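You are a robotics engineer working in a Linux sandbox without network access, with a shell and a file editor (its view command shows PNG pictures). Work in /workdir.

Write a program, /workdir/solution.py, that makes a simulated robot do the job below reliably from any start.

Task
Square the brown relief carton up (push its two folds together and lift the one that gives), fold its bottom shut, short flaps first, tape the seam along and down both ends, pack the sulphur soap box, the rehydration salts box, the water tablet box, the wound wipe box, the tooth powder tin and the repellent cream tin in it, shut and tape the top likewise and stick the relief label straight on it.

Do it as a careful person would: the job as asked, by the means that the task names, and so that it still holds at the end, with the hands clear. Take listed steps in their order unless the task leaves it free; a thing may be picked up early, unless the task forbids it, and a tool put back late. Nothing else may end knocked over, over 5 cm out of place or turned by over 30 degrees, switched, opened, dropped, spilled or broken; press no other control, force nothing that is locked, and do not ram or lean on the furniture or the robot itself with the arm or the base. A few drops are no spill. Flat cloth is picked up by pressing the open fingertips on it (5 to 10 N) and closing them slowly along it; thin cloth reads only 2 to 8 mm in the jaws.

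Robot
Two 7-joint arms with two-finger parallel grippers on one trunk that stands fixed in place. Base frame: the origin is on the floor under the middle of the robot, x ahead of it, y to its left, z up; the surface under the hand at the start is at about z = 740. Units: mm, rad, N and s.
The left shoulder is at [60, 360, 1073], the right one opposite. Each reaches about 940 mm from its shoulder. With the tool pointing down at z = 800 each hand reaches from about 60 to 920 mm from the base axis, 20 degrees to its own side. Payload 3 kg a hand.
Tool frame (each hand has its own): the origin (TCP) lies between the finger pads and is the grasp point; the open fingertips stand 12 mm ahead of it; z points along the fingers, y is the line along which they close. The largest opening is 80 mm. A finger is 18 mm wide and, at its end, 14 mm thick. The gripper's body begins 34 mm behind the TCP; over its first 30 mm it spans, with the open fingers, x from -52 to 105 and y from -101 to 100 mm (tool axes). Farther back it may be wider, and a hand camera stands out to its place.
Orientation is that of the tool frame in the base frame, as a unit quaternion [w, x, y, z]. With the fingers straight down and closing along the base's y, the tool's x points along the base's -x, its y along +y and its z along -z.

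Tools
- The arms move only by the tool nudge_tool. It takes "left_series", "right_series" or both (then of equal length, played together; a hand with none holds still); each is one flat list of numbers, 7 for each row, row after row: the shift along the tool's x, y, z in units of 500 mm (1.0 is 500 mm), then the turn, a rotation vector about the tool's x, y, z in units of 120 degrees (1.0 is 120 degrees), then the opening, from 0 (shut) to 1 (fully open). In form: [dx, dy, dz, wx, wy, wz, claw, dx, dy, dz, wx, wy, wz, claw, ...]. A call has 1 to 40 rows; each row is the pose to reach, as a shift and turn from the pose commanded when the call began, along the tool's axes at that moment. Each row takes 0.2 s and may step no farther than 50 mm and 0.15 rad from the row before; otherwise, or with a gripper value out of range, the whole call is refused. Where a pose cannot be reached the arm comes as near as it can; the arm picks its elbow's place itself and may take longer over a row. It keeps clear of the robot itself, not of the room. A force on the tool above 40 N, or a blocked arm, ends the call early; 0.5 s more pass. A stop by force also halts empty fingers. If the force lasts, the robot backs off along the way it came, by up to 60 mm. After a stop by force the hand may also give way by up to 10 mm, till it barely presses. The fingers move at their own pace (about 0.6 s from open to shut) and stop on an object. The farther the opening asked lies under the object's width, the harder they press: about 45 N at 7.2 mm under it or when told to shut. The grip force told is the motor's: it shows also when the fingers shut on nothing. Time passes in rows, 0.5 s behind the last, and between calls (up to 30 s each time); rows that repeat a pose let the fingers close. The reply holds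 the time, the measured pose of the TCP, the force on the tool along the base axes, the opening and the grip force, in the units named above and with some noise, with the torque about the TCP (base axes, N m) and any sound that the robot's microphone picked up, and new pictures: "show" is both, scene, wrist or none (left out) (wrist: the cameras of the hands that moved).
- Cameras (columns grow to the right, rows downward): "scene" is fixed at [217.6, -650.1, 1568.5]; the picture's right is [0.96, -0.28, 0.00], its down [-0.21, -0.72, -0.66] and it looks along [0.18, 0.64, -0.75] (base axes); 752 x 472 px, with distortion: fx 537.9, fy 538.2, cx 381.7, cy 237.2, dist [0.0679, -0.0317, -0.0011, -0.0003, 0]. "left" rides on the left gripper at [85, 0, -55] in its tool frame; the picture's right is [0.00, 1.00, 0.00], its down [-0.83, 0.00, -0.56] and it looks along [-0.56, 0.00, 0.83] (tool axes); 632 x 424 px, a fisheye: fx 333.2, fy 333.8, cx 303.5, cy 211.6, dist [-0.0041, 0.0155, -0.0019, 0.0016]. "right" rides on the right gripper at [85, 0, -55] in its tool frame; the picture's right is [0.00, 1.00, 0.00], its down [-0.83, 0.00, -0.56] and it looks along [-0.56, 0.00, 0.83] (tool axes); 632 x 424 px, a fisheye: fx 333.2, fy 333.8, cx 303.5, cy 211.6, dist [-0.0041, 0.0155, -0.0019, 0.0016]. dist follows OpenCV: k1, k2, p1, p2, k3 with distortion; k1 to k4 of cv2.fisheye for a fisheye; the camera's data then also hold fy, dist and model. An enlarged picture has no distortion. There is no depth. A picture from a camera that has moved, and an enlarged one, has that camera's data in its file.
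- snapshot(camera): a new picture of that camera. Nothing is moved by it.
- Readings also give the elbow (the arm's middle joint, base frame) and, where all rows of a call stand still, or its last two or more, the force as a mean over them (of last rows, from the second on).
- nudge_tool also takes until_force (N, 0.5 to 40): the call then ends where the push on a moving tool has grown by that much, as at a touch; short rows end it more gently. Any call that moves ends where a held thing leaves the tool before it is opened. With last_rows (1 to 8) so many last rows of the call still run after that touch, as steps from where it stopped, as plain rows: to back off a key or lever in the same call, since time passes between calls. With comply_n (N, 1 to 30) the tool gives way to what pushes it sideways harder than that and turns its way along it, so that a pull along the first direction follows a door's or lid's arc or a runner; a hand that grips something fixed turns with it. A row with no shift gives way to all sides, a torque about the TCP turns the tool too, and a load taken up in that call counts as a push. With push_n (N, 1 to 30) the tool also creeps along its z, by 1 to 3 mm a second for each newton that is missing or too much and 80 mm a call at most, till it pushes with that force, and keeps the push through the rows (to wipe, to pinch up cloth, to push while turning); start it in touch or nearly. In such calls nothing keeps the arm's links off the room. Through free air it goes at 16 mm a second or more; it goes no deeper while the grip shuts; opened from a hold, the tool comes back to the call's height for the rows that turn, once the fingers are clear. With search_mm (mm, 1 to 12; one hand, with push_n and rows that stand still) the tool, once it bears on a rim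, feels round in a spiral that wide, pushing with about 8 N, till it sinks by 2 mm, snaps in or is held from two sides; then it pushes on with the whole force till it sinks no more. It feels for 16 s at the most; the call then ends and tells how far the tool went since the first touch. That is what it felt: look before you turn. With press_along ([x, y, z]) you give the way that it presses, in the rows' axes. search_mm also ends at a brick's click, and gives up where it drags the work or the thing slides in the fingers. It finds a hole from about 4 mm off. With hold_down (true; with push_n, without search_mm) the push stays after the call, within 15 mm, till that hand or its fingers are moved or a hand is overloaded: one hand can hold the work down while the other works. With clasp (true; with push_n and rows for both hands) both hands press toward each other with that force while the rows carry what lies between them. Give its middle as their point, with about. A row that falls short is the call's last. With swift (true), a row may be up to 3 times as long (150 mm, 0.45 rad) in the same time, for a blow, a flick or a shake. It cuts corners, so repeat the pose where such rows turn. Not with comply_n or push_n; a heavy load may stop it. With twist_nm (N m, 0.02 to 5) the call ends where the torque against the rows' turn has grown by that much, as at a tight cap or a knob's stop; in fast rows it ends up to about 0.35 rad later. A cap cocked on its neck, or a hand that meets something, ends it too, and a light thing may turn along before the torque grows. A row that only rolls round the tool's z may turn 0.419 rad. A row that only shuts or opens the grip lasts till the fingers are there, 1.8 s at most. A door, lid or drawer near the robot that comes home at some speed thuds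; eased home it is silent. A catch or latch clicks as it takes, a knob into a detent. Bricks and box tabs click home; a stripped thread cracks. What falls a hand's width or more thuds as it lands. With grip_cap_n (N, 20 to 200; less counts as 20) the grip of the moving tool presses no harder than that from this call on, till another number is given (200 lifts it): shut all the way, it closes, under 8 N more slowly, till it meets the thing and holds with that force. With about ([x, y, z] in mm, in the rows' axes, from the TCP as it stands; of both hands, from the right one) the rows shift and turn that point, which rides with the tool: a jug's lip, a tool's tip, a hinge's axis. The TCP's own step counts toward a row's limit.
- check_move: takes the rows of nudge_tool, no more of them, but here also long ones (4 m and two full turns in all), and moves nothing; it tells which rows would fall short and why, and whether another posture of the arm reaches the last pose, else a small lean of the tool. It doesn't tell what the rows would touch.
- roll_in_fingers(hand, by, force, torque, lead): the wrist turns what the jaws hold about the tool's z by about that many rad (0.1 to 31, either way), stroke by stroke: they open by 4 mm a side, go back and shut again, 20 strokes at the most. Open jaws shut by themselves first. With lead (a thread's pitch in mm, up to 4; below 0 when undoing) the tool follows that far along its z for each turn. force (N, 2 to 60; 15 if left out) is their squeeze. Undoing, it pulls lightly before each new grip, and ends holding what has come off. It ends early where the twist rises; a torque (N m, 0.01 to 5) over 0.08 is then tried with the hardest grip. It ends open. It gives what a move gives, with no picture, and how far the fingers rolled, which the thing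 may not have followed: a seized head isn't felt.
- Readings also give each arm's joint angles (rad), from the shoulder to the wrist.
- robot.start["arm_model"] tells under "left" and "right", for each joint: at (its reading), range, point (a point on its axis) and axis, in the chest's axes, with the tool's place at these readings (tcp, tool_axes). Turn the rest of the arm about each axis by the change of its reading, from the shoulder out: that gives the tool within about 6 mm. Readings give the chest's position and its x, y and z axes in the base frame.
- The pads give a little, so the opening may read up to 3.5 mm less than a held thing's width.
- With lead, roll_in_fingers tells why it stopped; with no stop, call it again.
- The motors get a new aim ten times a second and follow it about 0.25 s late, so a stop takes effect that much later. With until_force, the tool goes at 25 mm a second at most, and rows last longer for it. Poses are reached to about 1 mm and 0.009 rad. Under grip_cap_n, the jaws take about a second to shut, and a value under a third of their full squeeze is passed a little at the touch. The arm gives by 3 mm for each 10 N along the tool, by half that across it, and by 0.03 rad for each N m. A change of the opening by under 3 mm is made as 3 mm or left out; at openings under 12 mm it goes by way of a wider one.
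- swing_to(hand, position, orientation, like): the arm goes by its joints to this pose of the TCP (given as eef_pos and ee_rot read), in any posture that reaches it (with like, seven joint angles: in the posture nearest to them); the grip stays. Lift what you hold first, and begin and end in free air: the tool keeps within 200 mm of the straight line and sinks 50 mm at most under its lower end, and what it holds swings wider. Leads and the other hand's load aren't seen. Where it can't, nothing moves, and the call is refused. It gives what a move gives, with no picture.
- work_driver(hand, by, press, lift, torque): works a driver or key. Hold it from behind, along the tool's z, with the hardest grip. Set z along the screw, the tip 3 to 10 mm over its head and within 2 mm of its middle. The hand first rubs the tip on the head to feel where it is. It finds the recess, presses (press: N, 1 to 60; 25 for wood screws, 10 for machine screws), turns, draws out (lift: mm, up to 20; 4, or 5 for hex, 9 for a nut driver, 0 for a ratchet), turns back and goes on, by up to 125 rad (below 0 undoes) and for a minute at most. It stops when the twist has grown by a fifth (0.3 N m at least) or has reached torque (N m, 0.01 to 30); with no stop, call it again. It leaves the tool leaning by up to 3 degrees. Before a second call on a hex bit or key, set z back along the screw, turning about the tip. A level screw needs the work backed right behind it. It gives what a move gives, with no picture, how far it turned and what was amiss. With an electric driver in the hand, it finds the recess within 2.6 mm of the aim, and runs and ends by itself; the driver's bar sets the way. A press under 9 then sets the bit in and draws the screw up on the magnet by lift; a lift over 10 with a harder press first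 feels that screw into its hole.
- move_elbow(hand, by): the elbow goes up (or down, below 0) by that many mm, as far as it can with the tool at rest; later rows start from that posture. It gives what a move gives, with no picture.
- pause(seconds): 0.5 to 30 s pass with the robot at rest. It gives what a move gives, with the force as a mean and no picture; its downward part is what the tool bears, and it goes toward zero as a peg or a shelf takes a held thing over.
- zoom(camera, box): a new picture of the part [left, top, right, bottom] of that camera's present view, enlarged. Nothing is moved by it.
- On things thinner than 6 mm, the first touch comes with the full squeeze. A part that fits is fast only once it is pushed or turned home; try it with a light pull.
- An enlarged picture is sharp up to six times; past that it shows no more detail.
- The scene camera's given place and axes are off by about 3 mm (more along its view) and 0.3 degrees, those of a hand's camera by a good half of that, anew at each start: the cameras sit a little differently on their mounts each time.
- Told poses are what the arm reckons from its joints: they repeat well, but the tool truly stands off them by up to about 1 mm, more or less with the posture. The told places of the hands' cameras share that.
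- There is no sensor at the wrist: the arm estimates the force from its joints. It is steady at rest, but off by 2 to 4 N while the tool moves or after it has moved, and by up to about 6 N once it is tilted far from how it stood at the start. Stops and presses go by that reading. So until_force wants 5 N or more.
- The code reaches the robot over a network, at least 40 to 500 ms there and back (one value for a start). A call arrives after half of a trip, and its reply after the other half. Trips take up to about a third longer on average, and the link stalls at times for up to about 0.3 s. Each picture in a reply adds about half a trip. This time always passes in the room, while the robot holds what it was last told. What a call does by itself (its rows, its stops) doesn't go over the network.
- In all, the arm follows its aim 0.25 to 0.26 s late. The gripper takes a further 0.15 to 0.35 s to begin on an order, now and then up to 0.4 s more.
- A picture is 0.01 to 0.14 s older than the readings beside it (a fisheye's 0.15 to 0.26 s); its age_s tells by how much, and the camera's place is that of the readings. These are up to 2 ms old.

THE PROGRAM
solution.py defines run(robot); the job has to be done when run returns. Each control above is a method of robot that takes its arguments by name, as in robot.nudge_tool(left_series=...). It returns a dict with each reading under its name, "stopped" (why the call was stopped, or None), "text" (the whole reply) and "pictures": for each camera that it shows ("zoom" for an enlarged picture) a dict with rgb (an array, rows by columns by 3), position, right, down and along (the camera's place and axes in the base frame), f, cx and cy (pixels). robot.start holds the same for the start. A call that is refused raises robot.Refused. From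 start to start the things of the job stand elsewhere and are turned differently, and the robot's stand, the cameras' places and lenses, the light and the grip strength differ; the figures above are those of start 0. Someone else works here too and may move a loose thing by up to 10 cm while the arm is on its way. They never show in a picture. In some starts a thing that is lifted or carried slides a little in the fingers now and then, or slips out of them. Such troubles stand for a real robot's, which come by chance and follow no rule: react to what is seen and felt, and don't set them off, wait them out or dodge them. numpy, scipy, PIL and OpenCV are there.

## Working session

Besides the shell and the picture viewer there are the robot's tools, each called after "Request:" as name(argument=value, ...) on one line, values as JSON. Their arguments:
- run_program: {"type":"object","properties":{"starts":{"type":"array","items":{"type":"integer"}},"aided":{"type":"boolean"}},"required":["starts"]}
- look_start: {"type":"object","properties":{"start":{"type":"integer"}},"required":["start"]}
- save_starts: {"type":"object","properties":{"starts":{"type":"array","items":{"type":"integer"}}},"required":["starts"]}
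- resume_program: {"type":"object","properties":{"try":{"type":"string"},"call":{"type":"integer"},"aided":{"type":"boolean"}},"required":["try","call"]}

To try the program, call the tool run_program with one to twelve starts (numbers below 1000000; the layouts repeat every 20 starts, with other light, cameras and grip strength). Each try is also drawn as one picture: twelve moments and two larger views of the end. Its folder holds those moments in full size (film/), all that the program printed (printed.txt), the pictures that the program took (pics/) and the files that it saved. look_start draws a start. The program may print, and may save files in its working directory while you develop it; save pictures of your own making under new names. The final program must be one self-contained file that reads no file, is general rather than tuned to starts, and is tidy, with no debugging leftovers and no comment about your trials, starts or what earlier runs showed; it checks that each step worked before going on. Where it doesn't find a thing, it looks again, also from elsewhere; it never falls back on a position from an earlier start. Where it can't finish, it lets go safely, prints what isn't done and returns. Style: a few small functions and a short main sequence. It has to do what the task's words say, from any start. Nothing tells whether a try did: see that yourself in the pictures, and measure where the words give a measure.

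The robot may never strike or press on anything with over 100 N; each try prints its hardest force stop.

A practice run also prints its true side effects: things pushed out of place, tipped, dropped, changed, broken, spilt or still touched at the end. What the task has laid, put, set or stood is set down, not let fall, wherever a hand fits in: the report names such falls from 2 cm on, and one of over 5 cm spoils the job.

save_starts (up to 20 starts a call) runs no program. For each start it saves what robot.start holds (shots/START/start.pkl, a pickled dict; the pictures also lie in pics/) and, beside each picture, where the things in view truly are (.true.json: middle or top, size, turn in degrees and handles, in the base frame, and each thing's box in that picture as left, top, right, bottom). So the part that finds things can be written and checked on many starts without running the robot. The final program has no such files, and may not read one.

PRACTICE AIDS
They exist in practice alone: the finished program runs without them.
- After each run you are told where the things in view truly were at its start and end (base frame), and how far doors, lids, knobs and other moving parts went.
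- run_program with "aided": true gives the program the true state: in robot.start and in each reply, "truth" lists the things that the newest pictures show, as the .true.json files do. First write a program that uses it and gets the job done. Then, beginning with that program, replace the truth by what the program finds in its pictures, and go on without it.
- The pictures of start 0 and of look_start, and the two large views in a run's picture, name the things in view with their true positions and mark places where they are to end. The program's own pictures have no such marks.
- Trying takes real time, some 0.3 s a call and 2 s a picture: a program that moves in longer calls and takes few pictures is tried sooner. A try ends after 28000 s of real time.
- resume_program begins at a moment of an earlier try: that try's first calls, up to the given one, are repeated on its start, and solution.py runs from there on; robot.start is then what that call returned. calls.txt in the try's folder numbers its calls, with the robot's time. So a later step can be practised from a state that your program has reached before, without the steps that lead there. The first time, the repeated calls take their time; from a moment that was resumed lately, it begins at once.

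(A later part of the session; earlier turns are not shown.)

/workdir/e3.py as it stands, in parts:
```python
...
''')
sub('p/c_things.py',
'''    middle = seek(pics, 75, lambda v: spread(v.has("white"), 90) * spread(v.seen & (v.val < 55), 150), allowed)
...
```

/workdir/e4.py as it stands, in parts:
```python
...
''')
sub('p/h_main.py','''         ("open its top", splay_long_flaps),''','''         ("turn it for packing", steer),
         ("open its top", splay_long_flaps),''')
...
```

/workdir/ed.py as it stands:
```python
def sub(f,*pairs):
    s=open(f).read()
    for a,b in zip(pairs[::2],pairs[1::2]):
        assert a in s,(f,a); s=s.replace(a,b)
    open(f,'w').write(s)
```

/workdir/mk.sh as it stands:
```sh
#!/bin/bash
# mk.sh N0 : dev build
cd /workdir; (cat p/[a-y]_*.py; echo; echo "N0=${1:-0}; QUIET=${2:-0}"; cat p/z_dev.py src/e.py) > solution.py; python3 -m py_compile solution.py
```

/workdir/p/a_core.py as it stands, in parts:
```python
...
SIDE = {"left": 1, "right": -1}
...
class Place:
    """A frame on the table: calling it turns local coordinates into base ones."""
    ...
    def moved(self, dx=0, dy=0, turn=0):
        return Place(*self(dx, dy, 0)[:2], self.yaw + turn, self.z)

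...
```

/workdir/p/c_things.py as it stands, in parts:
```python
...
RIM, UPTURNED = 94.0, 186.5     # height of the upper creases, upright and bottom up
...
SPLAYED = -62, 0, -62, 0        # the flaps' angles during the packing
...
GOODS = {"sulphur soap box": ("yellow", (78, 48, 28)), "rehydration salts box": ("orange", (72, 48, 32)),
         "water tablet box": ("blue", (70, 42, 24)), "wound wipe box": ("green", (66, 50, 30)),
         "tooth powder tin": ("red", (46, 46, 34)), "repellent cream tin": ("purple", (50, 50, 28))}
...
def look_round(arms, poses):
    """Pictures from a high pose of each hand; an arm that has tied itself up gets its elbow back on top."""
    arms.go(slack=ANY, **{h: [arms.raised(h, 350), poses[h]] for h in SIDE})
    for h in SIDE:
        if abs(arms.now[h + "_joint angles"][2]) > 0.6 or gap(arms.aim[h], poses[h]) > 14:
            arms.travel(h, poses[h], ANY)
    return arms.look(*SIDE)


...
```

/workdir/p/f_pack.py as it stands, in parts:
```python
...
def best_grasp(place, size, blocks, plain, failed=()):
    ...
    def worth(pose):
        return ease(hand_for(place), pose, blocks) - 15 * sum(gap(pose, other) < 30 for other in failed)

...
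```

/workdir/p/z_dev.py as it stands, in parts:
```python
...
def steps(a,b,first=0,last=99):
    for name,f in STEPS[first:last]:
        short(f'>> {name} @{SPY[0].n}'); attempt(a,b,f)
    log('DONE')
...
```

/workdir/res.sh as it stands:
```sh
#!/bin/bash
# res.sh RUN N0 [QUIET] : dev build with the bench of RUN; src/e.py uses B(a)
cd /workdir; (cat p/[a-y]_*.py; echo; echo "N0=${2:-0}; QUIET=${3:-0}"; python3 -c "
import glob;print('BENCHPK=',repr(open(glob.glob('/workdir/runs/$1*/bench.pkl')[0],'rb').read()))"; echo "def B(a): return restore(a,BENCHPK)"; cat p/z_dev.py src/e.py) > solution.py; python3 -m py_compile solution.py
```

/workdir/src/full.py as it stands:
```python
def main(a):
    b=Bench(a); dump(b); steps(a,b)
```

```bash
cd /workdir; sed -i 's/- 15 \* sum(gap(pose, other)/- 8 * sum(gap(pose, other)/' p/f_pack.py; grep -n "turn the carton for lab" -A22 runs/134_start28*/log.txt | cut -c1-250; cat runs/134_start26*/bench.pkl | wc -c; sed -n 365,385p runs/134_start26*/log.txt | cut -c1-200
```

```text
768:>> turn the carton for labelling @599
769-600[1480] l[466,-118,1005] F[0,0,0] q[0.4,0.2,0.4,2.0,-0.0,0.7,-0.4] r[445,-507,1001] F[0,2,-1] w0.0 q[-0.4,-0.2,-0.0,2.5,0.1,1.0,-1.7] 
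770-601[1484] l[431,-150,820] F[0,-1,0] q[0.7,0.6,0.3,2.0,-0.3,0.4,0.2] r[452,-432,821] F[0,2,-2] w0.0 q[-0.2,0.2,-0.0,2.6,0.3,0.5,-2.6] 
771-602[1488] l[552,-219,821] F[0,1,0] q[0.5,1.0,0.6,1.3,-0.4,0.9,-1.0] r[330,-363,821] F[0,1,-2] w0.0 q[-0.6,-0.1,0.8,3.0,1.2,0.3,-2.2] 
772-603[1492] l[562,-197,972] F[-1,0,1] q[0.4,0.8,0.6,1.3,-0.3,1.1,-1.0] r[322,-386,973] F[0,2,-1] w0.0 q[-1.2,-1.5,1.0,3.0,1.2,1.7,-2.2] 
773-604[1495] l[338,-117,1214] F[0,0,0] q[0.2,-0.2,0.7,2.0,0.2,1.1,-0.2] r[443,-516,1227] F[0,2,-1] q[-1.7,-0.7,0.8,2.0,0.6,1.8,-2.5] 
774-   604 TEXT ['left hand out of reach, approached as far as the arm can: row 12 (row 12: the arm would meet the other arm; short by 29.0 mm and 0.105 rad)']
775-605[1496] l[338,-117,1214] F[0,1,1] q[0.2,-0.2,0.7,2.0,0.2,1.1,-0.2] 
776-REFUSED 606 swing_to left it found no way there; nothing moved
777-606[1497] l[336,-117,1215] F[0,0,-1] q[0.2,-0.3,0.7,2.0,0.2,1.1,-0.1] 
778-   606 TEXT ['left hand out of reach, approached as far as the arm can: row 1 (row 1: the arm would meet the other arm; short by 27.0 mm and 0.087 rad)']
779-REFUSED 607 swing_to left it found no way there; nothing moved
780-607[1498] l[336,-117,1215] F[0,0,-1] q[0.2,-0.3,0.7,2.0,0.2,1.1,-0.2] 
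781-   607 TEXT ['left hand out of reach, approached as far as the arm can: row 1 (row 1: the arm would meet the other arm; short by 27.0 mm and 0.087 rad)']
782-608[1500] r[442,-515,1227] F[-1,2,-1] q[-1.7,-0.7,0.8,2.0,0.6,1.8,-2.5] 
783-609[1503]S r[443,-516,1227] F[0,2,-1] q[-0.4,-0.4,-0.0,2.1,0.2,1.6,-2.1] 
784-610[1504] r[442,-517,1226] F[0,1,-1] q[-0.4,-0.4,-0.0,2.1,0.2,1.6,-2.1] 
785-611[1505] l[336,-116,1215] F[0,0,0] q[0.2,-0.3,0.7,2.0,0.2,1.1,-0.2] r[442,-517,1226] F[0,1,-1] q[-0.4,-0.4,-0.0,2.1,0.2,1.6,-2.1] 
786-  fit@611 carton (430,-286,-23.1) [0, 92, 104, 94, 92] 0.98 | C[467,-197,787] y-23 t90 I[430,-286,748] ftf 90 ktf 90 ltf 90 lw 90 rtf 90
787->> stick the label on @611
788-> take_label @611
789-612[1507] l[336,-116,1215] F[0,0,0] q[0.2,-0.3,0.7,2.0,0.2,1.1,-0.2] 
790-613[1509]S l[460,13,1052] F[0,-1,0] q[0.6,-0.0,0.1,2.1,0.0,1.0,-0.0] 
1292
272[690] l[640,120,769] F[-6,1,6] q[0.4,0.7,0.0,1.9,-0.0,0.5,-1.2] 
273[693] l[640,119,769] F[-5,2,5] w48.8 q[0.4,0.7,0.0,1.9,-0.0,0.5,-1.2] 
> stow @273 repellent cream tin left
274[695] l[639,120,1010] F[0,-1,-2] w48.8 q[0.3,0.3,0.0,1.8,-0.0,1.0,-1.2] 
275[700]S l[465,-215,1010] F[-2,-1,-2] w48.8 q[1.2,0.6,-0.4,1.4,0.2,1.2,1.4] 
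276[701] l[466,-215,834] F[-1,0,-1] w48.8 q[1.2,0.8,-0.3,1.5,0.3,0.9,1.4] 
277[704] l[465,-214,805] F[-2,-1,0] w48.8 q[1.2,0.9,-0.3,1.5,0.3,0.9,1.4] in row 12 (left hand): the force on the tool changed by as much as was asked; the commanded pose now lies on the row's lin
278[706] l[466,-215,806] F[-2,0,0] q[1.2,0.9,-0.3,1.5,0.3,0.9,1.4] 
279[708] l[465,-213,979] F[-1,0,-2] q[1.2,0.6,-0.4,1.4,0.2,1.2,1.4] 
280[709] l[465,-214,979] F[-1,0,-2] q[1.2,0.6,-0.4,1.4,0.2,1.2,1.4] 
  fit@280 repellent (464,-212,46.7)  0.85 | [464,-212,789] y64 t0
> grab @280 tooth powder tin
281[710] l[465,-214,1010] F[-2,0,-2] q[1.2,0.6,-0.4,1.4,0.2,1.2,1.4] 
282[714]S l[663,-87,1010] F[-1,-1,-1] q[1.0,0.9,-0.4,1.0,-0.1,1.4,-0.9] 
283[716] l[672,-93,863] F[-2,-1,0] q[1.0,1.1,-0.4,1.0,-0.1,1.2,-0.8] 
284[717] l[671,-92,862] F[-2,-1,-1] q[1.0,1.1,-0.4,1.0,-0.1,1.2,-0.8] 
  fit@284 tooth (674,-89,-5.8)  0.85 | [674,-87,757] y-162 t0
285[718] l[672,-95,819] F[-2,0,-1] q[0.9,1.2,-0.4,0.9,-0.1,1.2,-0.7] in row 3 (left hand): the arm was blocked (forearm on something outside); the commanded pose is now the measured one
   285 TEXT ['the left forearm leant on something, up to 28 N']
RETRY 285 stopped in row 3 (left hand): the arm was blocked (forearm on something outside); the commanded pose is now the measured one ['pack:1381', 'grab:1288', 'touched:213']
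286[722] l[672,-95,1062] F[-1,-1,-3] q[0.9,1.1,-0.4,0.4,-0.2,1.7,-0.9] 
```

```bash
cd /workdir; python3 - <<'E'
from ed import sub
sub('p/c_things.py','''    for h in SIDE:
        if abs(arms.now''','''    for h in "right", "left":
        if abs(arms.now''')
sub('p/h_main.py','tries=5','tries=8')
E
cat > src/e.py <<'E'
def main(a):
    b=B(a); b.box=Place(456,-276,33); b.crease=RIM; b.flaps=SPLAYED
    b.packed=[(b.box.moved(45*r,45*c),(60,50,30)) for r,c in((-1,1),(1,-1),(1,1))]
    b.packed=[(Place(*p.o[:2],p.yaw,8),s) for p,s in b.packed]+[(Place(*b.box.moved(45,45).o[:2],33,38),(50,50,28))]
    b.goods={'tooth powder tin':(Place(674,-88,0),GOODS['tooth powder tin'][1])}
    steps(a,b,12,13)
E
./res.sh 134_start26 280 0; ls runs/134_start26*/ | head -5; ls -d runs/134_start26*
```

```text
bench.pkl
calls.txt
film
film.png
fit_008_carton.jpg
runs/134_start26
```

Request:
resume_program(try="134_start26", call=280, aided=true)

```text
start 26: the program ran to its end; ended at 775 s after 29 calls; force stops 0; side effects: none; picture: runs/135_start26/film.png
truly, at the start (base frame, mm): brown relief carton middle [471.0, -220.0, 742.0], turned -70.0 degrees; sulphur soap box middle [389.0, 59.0, 754.0], turned 168.0 degrees; brown relief carton inside top [434.0, -234.0, 838.0], turned -70.0 degrees; rehydration salts box middle [509.0, 73.0, 756.0], turned 154.0 degrees; water tablet box middle [388.0, 179.0, 752.0], turned -61.0 degrees; wound wipe box middle [517.0, -34.0, 755.0], turned 74.0 degrees; tooth powder tin middle [718.0, 177.0, 757.0], turned 107.0 degrees; repellent cream tin middle [639.0, 122.0, 754.0], turned -61.0 degrees; relief label middle [639.0, 7.0, 815.0], turned -103.0 degrees; brown relief carton left wall middle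 [466.0, -206.0, 749.0], turned to 2.0 degrees (shut 90.0, open 0.0); brown relief carton left top flap middle [551.0, -176.0, 749.0], turned to 0.0 degrees (shut 90.0, open 0.0); brown relief carton front top flap middle [559.0, -189.0, 742.0], turned to 0.0 degrees (shut 90.0, open 0.0); label feeder middle [666.0, 1.0, 777.0], turned -103.0 degrees; brown relief carton left bottom flap middle [381.0, -237.0, 749.0], turned to 0.0 degrees (shut 90.0, open 0.0); brown relief carton back wall middle [535.0, -399.0, 752.0], turned to 178.0 degrees (shut 90.0, open 0.0); brown relief carton front bottom flap middle [383.0, -252.0, 742.0], turned to 0.0 degrees (shut 90.0, open 0.0)
truly, at the end (base frame, mm): brown relief carton middle [400.0, -192.0, 787.0], turned 33.0 degrees; sulphur soap box middle [463.0, -213.0, 761.0], turned -144.0 degrees; brown relief carton inside top [453.0, -273.0, 748.0], turned 33.0 degrees; rehydration salts box middle [513.0, -287.0, 763.0], turned -144.0 degrees; water tablet box middle [390.0, -260.0, 759.0], turned -145.0 degrees; wound wipe box middle [397.0, -256.0, 786.0], turned 35.0 degrees; tooth powder tin middle [395.0, -263.0, 818.0], turned -113.0 degrees; repellent cream tin middle [464.0, -212.0, 789.0], turned 64.0 degrees; relief label middle [639.0, 7.0, 815.0], turned -103.0 degrees; brown relief carton front top flap middle [377.0, -157.0, 857.0], turned to -59.4 degrees (shut 90.0, open 0.0); brown relief carton back top flap middle [528.0, -388.0, 859.0], turned to -57.6 degrees (shut 90.0, open 0.0); brown relief carton left top flap middle [359.0, -335.0, 877.0], turned to 0.0 degrees (shut 90.0, open 0.0); brown relief carton right top flap middle [545.0, -212.0, 877.0], turned to 0.9 degrees (shut 90.0, open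 0.0)
truly, parts that move: brown relief carton left wall turns from 90 (shut) to 0 (open) degrees: 2 at the start, 2 to 134.3 on the way, 90.4 at the end; brown relief carton left top flap turns from 90 (shut) to 0 (open) degrees: 0 at the start, 0 to 0 on the way, 0 at the end; brown relief carton front top flap turns from 90 (shut) to 0 (open) degrees: 0 at the start, -99.4 to 1.9 on the way, -59.4 at the end; brown relief carton left bottom flap turns from 90 (shut) to 0 (open) degrees: 0 at the start, 0 to 146.9 on the way, 89.8 at the end; brown relief carton back wall turns from 90 (shut) to 0 (open) degrees: 178 at the start, 45.7 to 178 on the way, 89.6 at the end; brown relief carton front bottom flap turns from 90 (shut) to 0 (open) degrees: 0 at the start, -0.2 to 90.3 on the way, 90 at the end; brown relief carton back bottom flap turns from 90 (shut) to 0 (open) degrees: 0 at the start, 0 to 90.3 on the way, 89.9 at the end; brown relief carton right bottom flap turns from 90 (shut) to 0 (open) degrees: -0 at the start, -0 to 145.9 on the way, 89.8 at the end
```

```bash
cd /workdir; cp src/full.py src/e.py; ./mk.sh 0 0
```

```text
(no output)
```

Request:
run_program(starts=[40,21,43,47,29,50,32,33,54,35,37,38], aided=true)

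```text
start 40: the program ran to its end; ended at 1335 s after 582 calls; force stops 0; side effects: none; picture: runs/136_start40/film.png
truly, at the start (base frame, mm): brown relief carton middle [465.0, -46.0, 742.0], turned -77.0 degrees; sulphur soap box middle [277.0, 136.0, 754.0], turned 154.0 degrees; brown relief carton inside top [426.0, -54.0, 838.0], turned -77.0 degrees; rehydration salts box middle [439.0, 288.0, 756.0], turned -159.0 degrees; water tablet box middle [438.0, 141.0, 752.0], turned 58.0 degrees; wound wipe box middle [310.0, 265.0, 755.0], turned 160.0 degrees; tooth powder tin middle [489.0, 393.0, 757.0], turned 120.0 degrees; repellent cream tin middle [588.0, 337.0, 754.0], turned -146.0 degrees; relief label middle [541.0, 164.0, 815.0], turned -101.0 degrees; brown relief carton back top flap middle [598.0, -210.0, 752.0], turned to 0.0 degrees (shut 90.0, open 0.0); label feeder middle [568.0, 159.0, 777.0], turned -101.0 degrees; carton leaflet middle [780.0, -57.0, 873.0], turned -84.0 degrees; brown relief carton back wall middle [507.0, -231.0, 752.0], turned to 178.0 degrees (shut 90.0, open 0.0); brown relief carton right top flap middle [598.0, -226.0, 745.0], turned to -0.0 degrees (shut 90.0, open 0.0); brown relief carton right wall middle [510.0, -246.0, 745.0], turned to 2.0 degrees (shut 90.0, open 0.0); brown relief carton left top flap middle [549.0, -11.0, 749.0], turned to 0.0 degrees (shut 90.0, open 0.0)
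truly, at the end (base frame, mm): brown relief carton middle [299.0, 23.0, 881.0], turned -149.0 degrees; sulphur soap box middle [425.0, 208.0, 754.0], turned 89.0 degrees; brown relief carton inside top [349.0, -60.0, 921.0], turned -149.0 degrees; rehydration salts box middle [439.0, 288.0, 756.0], turned -159.0 degrees; water tablet box middle [396.0, 424.0, 752.0], turned -90.0 degrees; wound wipe box middle [311.0, 269.0, 755.0], turned 160.0 degrees; tooth powder tin middle [489.0, 393.0, 757.0], turned 120.0 degrees; repellent cream tin middle [588.0, 337.0, 754.0], turned -146.0 degrees; relief label middle [541.0, 164.0, 815.0], turned -101.0 degrees; brown relief carton right bottom flap middle [295.0, -91.0, 923.0], turned to 90.0 degrees (shut 90.0, open 0.0); brown relief carton left bottom flap middle [405.0, -27.0, 923.0], turned to 90.0 degrees (shut 90.0, open 0.0); brown relief carton right wall middle [255.0, -117.0, 881.0], turned to 90.7 degrees (shut 90.0, open 0.0); brown relief carton left wall middle [446.0, -1.0, 881.0], turned to 90.7 degrees (shut 90.0, open 0.0); brown relief carton back bottom flap middle [376.0, -100.0, 927.0], turned to 90.2 degrees (shut 90.0, open 0.0); brown relief carton front bottom flap middle [324.0, -18.0, 927.0], turned to 90.2 degrees (shut 90.0, open 0.0); brown relief carton back wall middle [401.0, -141.0, 881.0], turned to 89.3 degrees (shut 90.0, open 0.0)
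truly, parts that move: brown relief carton back top flap turns from 90 (shut) to 0 (open) degrees: 0 at the start, 0 to 0.8 on the way, 0.8 at the end; brown relief carton back wall turns from 90 (shut) to 0 (open) degrees: 178 at the start, 45 to 178 on the way, 89.3 at the end; brown relief carton right top flap turns from 90 (shut) to 0 (open) degrees: -0 at the start, -0 to -0 on the way, -0 at the end; brown relief carton right wall turns from 90 (shut) to 0 (open) degrees: 2 at the start, 2 to 135 on the way, 90.7 at the end; brown relief carton left top flap turns from 90 (shut) to 0 (open) degrees: 0 at the start, 0 to 0 on the way, 0 at the end; brown relief carton left wall turns from 90 (shut) to 0 (open) degrees: 2 at the start, 2 to 135 on the way, 90.7 at the end; brown relief carton left bottom flap turns from 90 (shut) to 0 (open) degrees: 0 at the start, 0 to 146.8 on the way, 90 at the end; brown relief carton back bottom flap turns from 90 (shut) to 0 (open) degrees: 0 at the start, 0 to 90.3 on the way, 90.2 at the end
Trying again: the tape does not lie as it should
The work with the tape gun was broken off: a pose was out of reach
Trying again: the tape does not lie as it should
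The work with the tape gun was broken off: a pose was out of reach
Trying again: the tape does not lie as it should
The work with the tape gun was broken off: a pose was out of reach
Trying again: the tape does not lie as it should
The work with the tape gun was broken off: a pose was out of reach
Trying again: the tape does not lie as it should
The work with the tape gun was broken off: a pose was out of reach
Trying again: the tape does not lie as it should
The work with the tape gun was broken off: a pose was out of reach
Trying again: the tape does not lie as it should
The work with the tape gun was broken off: a pose was out of reach

start 21: the program ran to its end; ended at 1142 s after 383 calls; force stops 0; side effects: none; picture: runs/136_start21/film.png
truly, at the start (base frame, mm): brown relief carton middle [435.0, -172.0, 742.0], turned -69.0 degrees; sulphur soap box middle [281.0, 138.0, 754.0], turned 87.0 degrees; brown relief carton inside top [398.0, -187.0, 838.0], turned -69.0 degrees; rehydration salts box middle [449.0, 249.0, 756.0], turned 94.0 degrees; water tablet box middle [356.0, 186.0, 752.0], turned -82.0 degrees; wound wipe box middle [327.0, 39.0, 755.0], turned -167.0 degrees; tooth powder tin middle [362.0, 313.0, 757.0], turned -125.0 degrees; repellent cream tin middle [644.0, 241.0, 754.0], turned 112.0 degrees; relief label middle [453.0, 59.0, 815.0], turned -82.0 degrees; brown relief carton back top flap middle [592.0, -315.0, 752.0], turned to 0.0 degrees (shut 90.0, open 0.0); brown relief carton right top flap middle [594.0, -330.0, 745.0], turned to -0.0 degrees (shut 90.0, open 0.0); brown relief carton back wall middle [504.0, -349.0, 752.0], turned to 178.0 degrees (shut 90.0, open 0.0); carton leaflet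 middle [777.0, -112.0, 873.0], turned -96.0 degrees; brown relief carton front top flap middle [522.0, -138.0, 742.0], turned to 0.0 degrees (shut 90.0, open 0.0); brown relief carton left top flap middle [513.0, -125.0, 749.0], turned to 0.0 degrees (shut 90.0, open 0.0); brown relief carton right wall middle [510.0, -363.0, 745.0], turned to 2.0 degrees (shut 90.0, open 0.0)
truly, at the end (base frame, mm): brown relief carton middle [508.0, -163.0, 787.0], turned -23.0 degrees; relief label middle [492.0, -211.0, 835.0], turned -114.0 degrees; brown relief carton back top flap middle [448.0, -296.0, 833.0], turned to 89.9 degrees (shut 90.0, open 0.0); brown relief carton left top flap middle [410.0, -227.0, 829.0], turned to 89.9 degrees (shut 90.0, open 0.0); brown relief carton front top flap middle [489.0, -207.0, 833.0], turned to 90.1 degrees (shut 90.0, open 0.0); brown relief carton right top flap middle [527.0, -276.0, 829.0], turned to 89.9 degrees (shut 90.0, open 0.0)
truly, parts that move: brown relief carton back top flap turns from 90 (shut) to 0 (open) degrees: 0 at the start, -99.1 to 90.2 on the way, 89.9 at the end; brown relief carton right top flap turns from 90 (shut) to 0 (open) degrees: -0 at the start, -0 to 103.6 on the way, 89.9 at the end; brown relief carton back wall turns from 90 (shut) to 0 (open) degrees: 178 at the start, 45 to 178 on the way, 89.4 at the end; brown relief carton front top flap turns from 90 (shut) to 0 (open) degrees: 0 at the start, -99.2 to 90.8 on the way, 90.1 at the end; brown relief carton left top flap turns from 90 (shut) to 0 (open) degrees: 0 at the start, 0 to 103.7 on the way, 89.9 at the end; brown relief carton right wall turns from 90 (shut) to 0 (open) degrees: 2 at the start, 2 to 135 on the way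, 90.6 at the end; brown relief carton back bottom flap turns from 90 (shut) to 0 (open) degrees: 0 at the start, 0 to 90.3 on the way, 90 at the end; brown relief carton right bottom flap turns from 90 (shut) to 0 (open) degrees: -0 at the start, -0 to 146.3 on the way, 89.8 at the end

start 43: the program ran to its end; ended at 1066 s after 415 calls; force stops 0; side effects: none; picture: runs/136_start43/film.png
truly, at the start (base frame, mm): brown relief carton middle [403.0, -85.0, 742.0], turned -90.0 degrees; sulphur soap box middle [290.0, 134.0, 754.0], turned 53.0 degrees; brown relief carton inside top [363.0, -85.0, 838.0], turned -90.0 degrees; rehydration salts box middle [424.0, 316.0, 756.0], turned 82.0 degrees; water tablet box middle [286.0, 251.0, 752.0], turned -121.0 degrees; wound wipe box middle [397.0, 193.0, 755.0], turned 33.0 degrees; tooth powder tin middle [543.0, 265.0, 757.0], turned -21.0 degrees; repellent cream tin middle [629.0, 251.0, 754.0], turned -128.0 degrees; relief label middle [516.0, 116.0, 815.0], turned -90.0 degrees; carton leaflet middle [757.0, -180.0, 873.0], turned -90.0 degrees; label feeder middle [544.0, 116.0, 777.0], turned -90.0 degrees; brown relief carton back top flap middle [497.0, -275.0, 752.0], turned to 0.0 degrees (shut 90.0, open 0.0); brown relief carton right top flap middle [493.0, -290.0, 745.0], turned to -0.0 degrees (shut 90.0, open 0.0); brown relief carton left top flap middle [493.0, -70.0, 749.0], turned to 0.0 degrees (shut 90.0, open 0.0); brown relief carton front top flap middle [497.0, -85.0, 742.0], turned to 0.0 degrees (shut 90.0, open 0.0); brown relief carton back wall middle [403.0, -275.0, 752.0], turned to 178.0 degrees (shut 90.0, open 0.0)
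truly, at the end (base frame, mm): brown relief carton middle [524.0, -132.0, 787.0], turned -24.0 degrees; relief label middle [509.0, -180.0, 835.0], turned -114.0 degrees; brown relief carton back top flap middle [463.0, -264.0, 833.0], turned to 89.9 degrees (shut 90.0, open 0.0); brown relief carton left top flap middle [426.0, -196.0, 829.0], turned to 89.9 degrees (shut 90.0, open 0.0); brown relief carton front top flap middle [505.0, -176.0, 833.0], turned to 90.1 degrees (shut 90.0, open 0.0); brown relief carton right top flap middle [543.0, -245.0, 829.0], turned to 89.9 degrees (shut 90.0, open 0.0)
truly, parts that move: brown relief carton back top flap turns from 90 (shut) to 0 (open) degrees: 0 at the start, -99 to 90.2 on the way, 89.9 at the end; brown relief carton right top flap turns from 90 (shut) to 0 (open) degrees: -0 at the start, -0 to 98.3 on the way, 89.9 at the end; brown relief carton left top flap turns from 90 (shut) to 0 (open) degrees: 0 at the start, 0 to 98.4 on the way, 89.9 at the end; brown relief carton front top flap turns from 90 (shut) to 0 (open) degrees: 0 at the start, -98.6 to 90.6 on the way, 90.1 at the end; brown relief carton back wall turns from 90 (shut) to 0 (open) degrees: 178 at the start, 45 to 178 on the way, 89.1 at the end; brown relief carton right wall turns from 90 (shut) to 0 (open) degrees: 2 at the start, 2 to 135 on the way, 90.9 at the end; brown relief carton left wall turns from 90 (shut) to 0 (open) degrees: 2 at the start, 2 to 135 on the way, 90.9 at the end; brown relief carton back bottom flap turns from 90 (shut) to 0 (open) degrees: 0 at the start, 0 to 90.3 on the way, 90 at the end

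start 47: the program ran to its end; ended at 987 s after 393 calls; force stops 0; side effects: none; picture: runs/136_start47/film.png
truly, at the start (base frame, mm): brown relief carton middle [403.0, -85.0, 742.0], turned -90.0 degrees; sulphur soap box middle [428.0, 329.0, 754.0], turned 153.0 degrees; brown relief carton inside top [363.0, -85.0, 838.0], turned -90.0 degrees; rehydration salts box middle [383.0, 220.0, 756.0], turned -88.0 degrees; water tablet box middle [270.0, 140.0, 752.0], turned -107.0 degrees; wound wipe box middle [401.0, 85.0, 755.0], turned -57.0 degrees; tooth powder tin middle [337.0, 305.0, 757.0], turned 45.0 degrees; repellent cream tin middle [646.0, 223.0, 754.0], turned 97.0 degrees; relief label middle [516.0, 116.0, 815.0], turned -90.0 degrees; carton leaflet middle [757.0, -180.0, 873.0], turned -90.0 degrees; label feeder middle [544.0, 116.0, 777.0], turned -90.0 degrees; brown relief carton left top flap middle [493.0, -70.0, 749.0], turned to 0.0 degrees (shut 90.0, open 0.0); brown relief carton front top flap middle [497.0, -85.0, 742.0], turned to 0.0 degrees (shut 90.0, open 0.0); brown relief carton back top flap middle [497.0, -275.0, 752.0], turned to 0.0 degrees (shut 90.0, open 0.0); brown relief carton left wall middle [403.0, -70.0, 749.0], turned to 2.0 degrees (shut 90.0, open 0.0); brown relief carton back wall middle [403.0, -275.0, 752.0], turned to 178.0 degrees (shut 90.0, open 0.0)
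truly, at the end (base frame, mm): brown relief carton middle [537.0, -133.0, 787.0], turned -23.0 degrees; relief label middle [520.0, -180.0, 835.0], turned -113.0 degrees; brown relief carton left top flap middle [439.0, -197.0, 829.0], turned to 89.9 degrees (shut 90.0, open 0.0); brown relief carton back top flap middle [478.0, -266.0, 833.0], turned to 90.0 degrees (shut 90.0, open 0.0); brown relief carton front top flap middle [518.0, -177.0, 833.0], turned to 90.2 degrees (shut 90.0, open 0.0); brown relief carton right top flap middle [557.0, -246.0, 829.0], turned to 89.9 degrees (shut 90.0, open 0.0)
truly, parts that move: brown relief carton left top flap turns from 90 (shut) to 0 (open) degrees: 0 at the start, 0 to 104 on the way, 89.9 at the end; brown relief carton front top flap turns from 90 (shut) to 0 (open) degrees: 0 at the start, -99.4 to 90.8 on the way, 90.2 at the end; brown relief carton back top flap turns from 90 (shut) to 0 (open) degrees: 0 at the start, -98.3 to 90.3 on the way, 90 at the end; brown relief carton left wall turns from 90 (shut) to 0 (open) degrees: 2 at the start, 2 to 135 on the way, 90.6 at the end; brown relief carton back wall turns from 90 (shut) to 0 (open) degrees: 178 at the start, 45 to 178 on the way, 89.5 at the end; brown relief carton back bottom flap turns from 90 (shut) to 0 (open) degrees: 0 at the start, 0 to 90.2 on the way, 90 at the end; brown relief carton right wall turns from 90 (shut) to 0 (open) degrees: 2 at the start, 2 to 92.1 on the way, 90.6 at the end; brown relief carton right top flap turns from 90 (shut) to 0 (open) degrees: -0 at the start, -0 to 104.3 on the way, 89.9 at the end

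start 29: the program ran to its end; ended at 974 s after 400 calls; force stops 0; side effects: none; picture: runs/136_start29/film.png
truly, at the start (base frame, mm): brown relief carton middle [503.0, -135.0, 742.0], turned -90.0 degrees; sulphur soap box middle [462.0, 265.0, 754.0], turned 143.0 degrees; brown relief carton inside top [463.0, -135.0, 838.0], turned -90.0 degrees; rehydration salts box middle [531.0, 170.0, 756.0], turned 7.0 degrees; water tablet box middle [424.0, 130.0, 752.0], turned -120.0 degrees; wound wipe box middle [452.0, 12.0, 755.0], turned 3.0 degrees; tooth powder tin middle [566.0, 250.0, 757.0], turned 28.0 degrees; repellent cream tin middle [664.0, 230.0, 754.0], turned -23.0 degrees; relief label middle [616.0, 66.0, 815.0], turned -90.0 degrees; label feeder middle [644.0, 66.0, 777.0], turned -90.0 degrees; carton leaflet middle [857.0, -230.0, 873.0], turned -90.0 degrees; brown relief carton back top flap middle [597.0, -325.0, 752.0], turned to 0.0 degrees (shut 90.0, open 0.0); brown relief carton right top flap middle [593.0, -340.0, 745.0], turned to -0.0 degrees (shut 90.0, open 0.0); brown relief carton back wall middle [503.0, -325.0, 752.0], turned to 178.0 degrees (shut 90.0, open 0.0); brown relief carton left top flap middle [593.0, -120.0, 749.0], turned to 0.0 degrees (shut 90.0, open 0.0); brown relief carton front top flap middle [597.0, -135.0, 742.0], turned to 0.0 degrees (shut 90.0, open 0.0)
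truly, at the end (base frame, mm): brown relief carton middle [535.0, -159.0, 787.0], turned -23.0 degrees; relief label middle [521.0, -208.0, 835.0], turned -114.0 degrees; brown relief carton left top flap middle [436.0, -223.0, 829.0], turned to 89.9 degrees (shut 90.0, open 0.0); brown relief carton back top flap middle [473.0, -291.0, 833.0], turned to 90.0 degrees (shut 90.0, open 0.0); brown relief carton front top flap middle [515.0, -203.0, 833.0], turned to 90.2 degrees (shut 90.0, open 0.0); brown relief carton right top flap middle [553.0, -272.0, 829.0], turned to 89.9 degrees (shut 90.0, open 0.0)
truly, parts that move: brown relief carton back top flap turns from 90 (shut) to 0 (open) degrees: 0 at the start, -99.5 to 90.3 on the way, 90 at the end; brown relief carton right top flap turns from 90 (shut) to 0 (open) degrees: -0 at the start, -0 to 101.6 on the way, 89.9 at the end; brown relief carton back wall turns from 90 (shut) to 0 (open) degrees: 178 at the start, 45 to 178 on the way, 89 at the end; brown relief carton left top flap turns from 90 (shut) to 0 (open) degrees: 0 at the start, 0 to 102 on the way, 89.9 at the end; brown relief carton front top flap turns from 90 (shut) to 0 (open) degrees: 0 at the start, -99.6 to 90.6 on the way, 90.2 at the end; brown relief carton back bottom flap turns from 90 (shut) to 0 (open) degrees: 0 at the start, 0 to 90.3 on the way, 90 at the end; brown relief carton right bottom flap turns from 90 (shut) to 0 (open) degrees: -0 at the start, -0 to 145.9 on the way, 89.8 at the end; brown relief carton right wall turns from 90 (shut) to 0 (open) degrees: 2 at the start, 2 to 135 on the way, 91 at the end

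start 50: the program ran to its end; ended at 1018 s after 387 calls; force stops 0; side effects: none; picture: runs/136_start50/film.png
truly, at the start (base frame, mm): brown relief carton middle [463.0, -234.0, 742.0], turned -61.0 degrees; sulphur soap box middle [334.0, -41.0, 754.0], turned 179.0 degrees; brown relief carton inside top [428.0, -253.0, 838.0], turned -61.0 degrees; rehydration salts box middle [566.0, 240.0, 756.0], turned 114.0 degrees; water tablet box middle [351.0, 184.0, 752.0], turned 132.0 degrees; wound wipe box middle [458.0, 172.0, 755.0], turned -92.0 degrees; tooth powder tin middle [400.0, 43.0, 757.0], turned -89.0 degrees; repellent cream tin middle [672.0, 155.0, 754.0], turned 103.0 degrees; relief label middle [586.0, 12.0, 815.0], turned -82.0 degrees; label feeder middle [613.0, 16.0, 777.0], turned -82.0 degrees; brown relief carton left wall middle [455.0, -220.0, 749.0], turned to 2.0 degrees (shut 90.0, open 0.0); brown relief carton left bottom flap middle [377.0, -264.0, 749.0], turned to 0.0 degrees (shut 90.0, open 0.0); brown relief carton front bottom flap middle [381.0, -279.0, 742.0], turned to 0.0 degrees (shut 90.0, open 0.0); brown relief carton left top flap middle [534.0, -177.0, 749.0], turned to 0.0 degrees (shut 90.0, open 0.0); brown relief carton back wall middle [555.0, -399.0, 752.0], turned to 178.0 degrees (shut 90.0, open 0.0); brown relief carton front top flap middle [545.0, -188.0, 742.0], turned to 0.0 degrees (shut 90.0, open 0.0)
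truly, at the end (base frame, mm): brown relief carton middle [495.0, -158.0, 787.0], turned -23.0 degrees; relief label middle [479.0, -206.0, 835.0], turned -113.0 degrees; brown relief carton back top flap middle [437.0, -292.0, 833.0], turned to 89.9 degrees (shut 90.0, open 0.0); brown relief carton left top flap middle [398.0, -222.0, 829.0], turned to 89.9 degrees (shut 90.0, open 0.0); brown relief carton front top flap middle [476.0, -202.0, 833.0], turned to 90.1 degrees (shut 90.0, open 0.0); brown relief carton right top flap middle [515.0, -272.0, 829.0], turned to 89.9 degrees (shut 90.0, open 0.0)
truly, parts that move: brown relief carton left wall turns from 90 (shut) to 0 (open) degrees: 2 at the start, 2 to 133.7 on the way, 90 at the end; brown relief carton left bottom flap turns from 90 (shut) to 0 (open) degrees: 0 at the start, 0 to 146.7 on the way, 89.8 at the end; brown relief carton front bottom flap turns from 90 (shut) to 0 (open) degrees: 0 at the start, 0 to 90.3 on the way, 90 at the end; brown relief carton left top flap turns from 90 (shut) to 0 (open) degrees: 0 at the start, 0 to 102.6 on the way, 89.9 at the end; brown relief carton back wall turns from 90 (shut) to 0 (open) degrees: 178 at the start, 46.3 to 178 on the way, 90 at the end; brown relief carton front top flap turns from 90 (shut) to 0 (open) degrees: 0 at the start, -100.1 to 90.8 on the way, 90.1 at the end; brown relief carton back bottom flap turns from 90 (shut) to 0 (open) degrees: 0 at the start, 0 to 90.3 on the way, 90 at the end; brown relief carton back top flap turns from 90 (shut) to 0 (open) degrees: 0 at the start, -98.3 to 90.3 on the way, 89.9 at the end

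start 32: the program ran to its end; ended at 1034 s after 420 calls; force stops 0; side effects: none; picture: runs/136_start32/film.png
truly, at the start (base frame, mm): brown relief carton middle [436.0, -162.0, 742.0], turned -105.0 degrees; sulphur soap box middle [505.0, 200.0, 754.0], turned 8.0 degrees; brown relief carton inside top [398.0, -152.0, 838.0], turned -105.0 degrees; rehydration salts box middle [337.0, 177.0, 756.0], turned -81.0 degrees; water tablet box middle [254.0, 208.0, 752.0], turned 110.0 degrees; wound wipe box middle [309.0, 56.0, 755.0], turned -45.0 degrees; tooth powder tin middle [648.0, 189.0, 757.0], turned -63.0 degrees; repellent cream tin middle [421.0, 210.0, 754.0], turned -178.0 degrees; relief label middle [508.0, 59.0, 815.0], turned -88.0 degrees; brown relief carton left top flap middle [527.0, -170.0, 749.0], turned to 0.0 degrees (shut 90.0, open 0.0); brown relief carton front top flap middle [527.0, -186.0, 742.0], turned to 0.0 degrees (shut 90.0, open 0.0); carton leaflet middle [772.0, -321.0, 873.0], turned -101.0 degrees; brown relief carton left wall middle [440.0, -147.0, 749.0], turned to 2.0 degrees (shut 90.0, open 0.0); label feeder middle [536.0, 60.0, 777.0], turned -88.0 degrees; brown relief carton back top flap middle [478.0, -369.0, 752.0], turned to 0.0 degrees (shut 90.0, open 0.0); brown relief carton right top flap middle [471.0, -383.0, 745.0], turned to -0.0 degrees (shut 90.0, open 0.0)
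truly, at the end (base frame, mm): brown relief carton middle [480.0, -167.0, 787.0], turned -24.0 degrees; relief label middle [462.0, -215.0, 835.0], turned -115.0 degrees; brown relief carton left top flap middle [381.0, -229.0, 829.0], turned to 89.9 degrees (shut 90.0, open 0.0); brown relief carton back top flap middle [419.0, -298.0, 833.0], turned to 89.9 degrees (shut 90.0, open 0.0); brown relief carton front top flap middle [461.0, -211.0, 833.0], turned to 90.2 degrees (shut 90.0, open 0.0); brown relief carton right top flap middle [498.0, -280.0, 829.0], turned to 89.9 degrees (shut 90.0, open 0.0)
truly, parts that move: brown relief carton left top flap turns from 90 (shut) to 0 (open) degrees: 0 at the start, 0 to 100.6 on the way, 89.9 at the end; brown relief carton front top flap turns from 90 (shut) to 0 (open) degrees: 0 at the start, -100.4 to 90.7 on the way, 90.2 at the end; brown relief carton left wall turns from 90 (shut) to 0 (open) degrees: 2 at the start, 2 to 134.8 on the way, 90.7 at the end; brown relief carton back top flap turns from 90 (shut) to 0 (open) degrees: 0 at the start, -99.9 to 90.3 on the way, 89.9 at the end; brown relief carton right top flap turns from 90 (shut) to 0 (open) degrees: -0 at the start, -0 to 102.1 on the way, 89.9 at the end; brown relief carton back wall turns from 90 (shut) to 0 (open) degrees: 178 at the start, 45.2 to 178 on the way, 89.3 at the end; brown relief carton right wall turns from 90 (shut) to 0 (open) degrees: 2 at the start, 2 to 134.8 on the way, 90.7 at the end; brown relief carton back bottom flap turns from 90 (shut) to 0 (open) degrees: 0 at the start, 0 to 90.3 on the way, 90 at the end

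start 33: the program ran to its end; ended at 978 s after 401 calls; force stops 0; side effects: none; picture: runs/136_start33/film.png
truly, at the start (base frame, mm): brown relief carton middle [499.0, -118.0, 742.0], turned -80.0 degrees; sulphur soap box middle [387.0, 60.0, 754.0], turned -27.0 degrees; brown relief carton inside top [460.0, -125.0, 838.0], turned -80.0 degrees; rehydration salts box middle [722.0, 308.0, 756.0], turned 33.0 degrees; water tablet box middle [386.0, 143.0, 752.0], turned -10.0 degrees; wound wipe box middle [536.0, 74.0, 755.0], turned -112.0 degrees; tooth powder tin middle [534.0, 289.0, 757.0], turned 113.0 degrees; repellent cream tin middle [521.0, 176.0, 754.0], turned 162.0 degrees; relief label middle [628.0, 98.0, 815.0], turned -81.0 degrees; label feeder middle [656.0, 103.0, 777.0], turned -81.0 degrees; brown relief carton back top flap middle [624.0, -289.0, 752.0], turned to 0.0 degrees (shut 90.0, open 0.0); carton leaflet middle [842.0, -279.0, 873.0], turned -87.0 degrees; brown relief carton right top flap middle [622.0, -305.0, 745.0], turned to -0.0 degrees (shut 90.0, open 0.0); brown relief carton back wall middle [531.0, -305.0, 752.0], turned to 178.0 degrees (shut 90.0, open 0.0); brown relief carton left top flap middle [585.0, -88.0, 749.0], turned to 0.0 degrees (shut 90.0, open 0.0); brown relief carton front top flap middle [592.0, -102.0, 742.0], turned to 0.0 degrees (shut 90.0, open 0.0)
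truly, at the end (base frame, mm): brown relief carton middle [529.0, -137.0, 787.0], turned -23.0 degrees; relief label middle [516.0, -189.0, 835.0], turned -113.0 degrees; brown relief carton back top flap middle [473.0, -271.0, 833.0], turned to 90.0 degrees (shut 90.0, open 0.0); brown relief carton left top flap middle [433.0, -202.0, 829.0], turned to 89.9 degrees (shut 90.0, open 0.0); brown relief carton front top flap middle [511.0, -182.0, 833.0], turned to 90.1 degrees (shut 90.0, open 0.0); brown relief carton right top flap middle [551.0, -251.0, 829.0], turned to 89.9 degrees (shut 90.0, open 0.0)
truly, parts that move: brown relief carton back top flap turns from 90 (shut) to 0 (open) degrees: 0 at the start, -98.3 to 90.3 on the way, 90 at the end; brown relief carton right top flap turns from 90 (shut) to 0 (open) degrees: -0 at the start, -0 to 102.4 on the way, 89.9 at the end; brown relief carton back wall turns from 90 (shut) to 0 (open) degrees: 178 at the start, 45 to 178 on the way, 89.9 at the end; brown relief carton left top flap turns from 90 (shut) to 0 (open) degrees: 0 at the start, 0 to 102.5 on the way, 89.9 at the end; brown relief carton front top flap turns from 90 (shut) to 0 (open) degrees: 0 at the start, -118.1 to 90.9 on the way, 90.1 at the end; brown relief carton back bottom flap turns from 90 (shut) to 0 (open) degrees: 0 at the start, 0 to 90.2 on the way, 90 at the end; brown relief carton right bottom flap turns from 90 (shut) to 0 (open) degrees: -0 at the start, -0 to 145.3 on the way, 89.8 at the end; brown relief carton right wall turns from 90 (shut) to 0 (open) degrees: 2 at the start, 2 to 135 on the way, 90.1 at the end

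start 54: the program ran to its end; ended at 1099 s after 410 calls; force stops 0; side effects: none; picture: runs/136_start54/film.png
truly, at the start (base frame, mm): brown relief carton middle [543.0, -70.0, 742.0], turned -82.0 degrees; sulphur soap box middle [427.0, 424.0, 754.0], turned 177.0 degrees; brown relief carton inside top [504.0, -76.0, 838.0], turned -82.0 degrees; rehydration salts box middle [500.0, 317.0, 756.0], turned -134.0 degrees; water tablet box middle [416.0, 283.0, 752.0], turned -93.0 degrees; wound wipe box middle [517.0, 198.0, 755.0], turned -154.0 degrees; tooth powder tin middle [652.0, 413.0, 757.0], turned -103.0 degrees; repellent cream tin middle [611.0, 332.0, 754.0], turned 160.0 degrees; relief label middle [633.0, 172.0, 815.0], turned -75.0 degrees; brown relief carton back wall middle [571.0, -258.0, 752.0], turned to 178.0 degrees (shut 90.0, open 0.0); brown relief carton left wall middle [541.0, -55.0, 749.0], turned to 2.0 degrees (shut 90.0, open 0.0); brown relief carton back top flap middle [663.0, -244.0, 752.0], turned to 0.0 degrees (shut 90.0, open 0.0); brown relief carton left top flap middle [630.0, -42.0, 749.0], turned to 0.0 degrees (shut 90.0, open 0.0); brown relief carton front top flap middle [636.0, -56.0, 742.0], turned to 0.0 degrees (shut 90.0, open 0.0); brown relief carton back bottom flap middle [478.0, -271.0, 752.0], turned to 0.0 degrees (shut 90.0, open 0.0); brown relief carton left bottom flap middle [452.0, -68.0, 749.0], turned to 0.0 degrees (shut 90.0, open 0.0)
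truly, at the end (base frame, mm): brown relief carton middle [555.0, -62.0, 787.0], turned -22.0 degrees; relief label middle [540.0, -110.0, 835.0], turned -112.0 degrees; brown relief carton back top flap middle [500.0, -197.0, 833.0], turned to 89.9 degrees (shut 90.0, open 0.0); brown relief carton left top flap middle [459.0, -128.0, 829.0], turned to 89.9 degrees (shut 90.0, open 0.0); brown relief carton front top flap middle [537.0, -107.0, 833.0], turned to 90.2 degrees (shut 90.0, open 0.0); brown relief carton right top flap middle [578.0, -175.0, 829.0], turned to 89.9 degrees (shut 90.0, open 0.0)
truly, parts that move: brown relief carton back wall turns from 90 (shut) to 0 (open) degrees: 178 at the start, 45.9 to 178 on the way, 89.7 at the end; brown relief carton left wall turns from 90 (shut) to 0 (open) degrees: 2 at the start, 2 to 134.1 on the way, 90.3 at the end; brown relief carton back top flap turns from 90 (shut) to 0 (open) degrees: 0 at the start, -98.3 to 90.3 on the way, 89.9 at the end; brown relief carton left top flap turns from 90 (shut) to 0 (open) degrees: 0 at the start, 0 to 101.8 on the way, 89.9 at the end; brown relief carton front top flap turns from 90 (shut) to 0 (open) degrees: 0 at the start, -99.1 to 90.7 on the way, 90.2 at the end; brown relief carton back bottom flap turns from 90 (shut) to 0 (open) degrees: 0 at the start, 0 to 90.3 on the way, 90 at the end; brown relief carton left bottom flap turns from 90 (shut) to 0 (open) degrees: 0 at the start, 0 to 146.9 on the way, 89.8 at the end; brown relief carton right bottom flap turns from 90 (shut) to 0 (open) degrees: -0 at the start, -0 to 146.6 on the way, 89.8 at the end

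start 35: the program ran to its end; ended at 1049 s after 424 calls; force stops 0; side effects: none; picture: runs/136_start35/film.png
truly, at the start (base frame, mm): brown relief carton middle [530.0, -264.0, 742.0], turned -79.0 degrees; sulphur soap box middle [396.0, -105.0, 754.0], turned -109.0 degrees; brown relief carton inside top [491.0, -271.0, 838.0], turned -79.0 degrees; rehydration salts box middle [766.0, 114.0, 756.0], turned 64.0 degrees; water tablet box middle [514.0, 139.0, 752.0], turned -55.0 degrees; wound wipe box middle [490.0, -62.0, 755.0], turned -99.0 degrees; tooth powder tin middle [489.0, 224.0, 757.0], turned -6.0 degrees; repellent cream tin middle [605.0, 232.0, 754.0], turned 2.0 degrees; relief label middle [626.0, -37.0, 815.0], turned -90.0 degrees; label feeder middle [654.0, -37.0, 777.0], turned -90.0 degrees; brown relief carton back wall middle [565.0, -451.0, 752.0], turned to 178.0 degrees (shut 90.0, open 0.0); brown relief carton back bottom flap middle [472.0, -468.0, 752.0], turned to 0.0 degrees (shut 90.0, open 0.0); brown relief carton left wall middle [527.0, -249.0, 749.0], turned to 2.0 degrees (shut 90.0, open 0.0); brown relief carton left bottom flap middle [438.0, -266.0, 749.0], turned to 0.0 degrees (shut 90.0, open 0.0); brown relief carton right wall middle [567.0, -466.0, 745.0], turned to 2.0 degrees (shut 90.0, open 0.0); brown relief carton right bottom flap middle [479.0, -482.0, 745.0], turned to -0.0 degrees (shut 90.0, open 0.0)
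truly, at the end (base frame, mm): brown relief carton middle [508.0, -176.0, 787.0], turned -24.0 degrees; relief label middle [491.0, -224.0, 835.0], turned -114.0 degrees; brown relief carton left top flap middle [410.0, -239.0, 829.0], turned to 89.9 degrees (shut 90.0, open 0.0); brown relief carton back top flap middle [448.0, -308.0, 833.0], turned to 89.9 degrees (shut 90.0, open 0.0); brown relief carton front top flap middle [489.0, -220.0, 833.0], turned to 90.2 degrees (shut 90.0, open 0.0); brown relief carton right top flap middle [527.0, -289.0, 829.0], turned to 89.9 degrees (shut 90.0, open 0.0)
truly, parts that move: brown relief carton back wall turns from 90 (shut) to 0 (open) degrees: 178 at the start, 45.6 to 178 on the way, 89.5 at the end; brown relief carton back bottom flap turns from 90 (shut) to 0 (open) degrees: 0 at the start, 0 to 90.2 on the way, 90 at the end; brown relief carton left wall turns from 90 (shut) to 0 (open) degrees: 2 at the start, 2 to 134.4 on the way, 90.5 at the end; brown relief carton left bottom flap turns from 90 (shut) to 0 (open) degrees: 0 at the start, 0 to 147.1 on the way, 89.8 at the end; brown relief carton right wall turns from 90 (shut) to 0 (open) degrees: 2 at the start, 2 to 134.4 on the way, 90.5 at the end; brown relief carton right bottom flap turns from 90 (shut) to 0 (open) degrees: -0 at the start, -0 to 146.7 on the way, 89.8 at the end; brown relief carton front bottom flap turns from 90 (shut) to 0 (open) degrees: 0 at the start, -0.4 to 90.3 on the way, 90 at the end; brown relief carton back top flap turns from 90 (shut) to 0 (open) degrees: 0 at the start, -98.5 to 90.2 on the way, 89.9 at the end

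start 37: the program ran to its end; ended at 1371 s after 551 calls; force stops 0; side effects: none; picture: runs/136_start37/film.png
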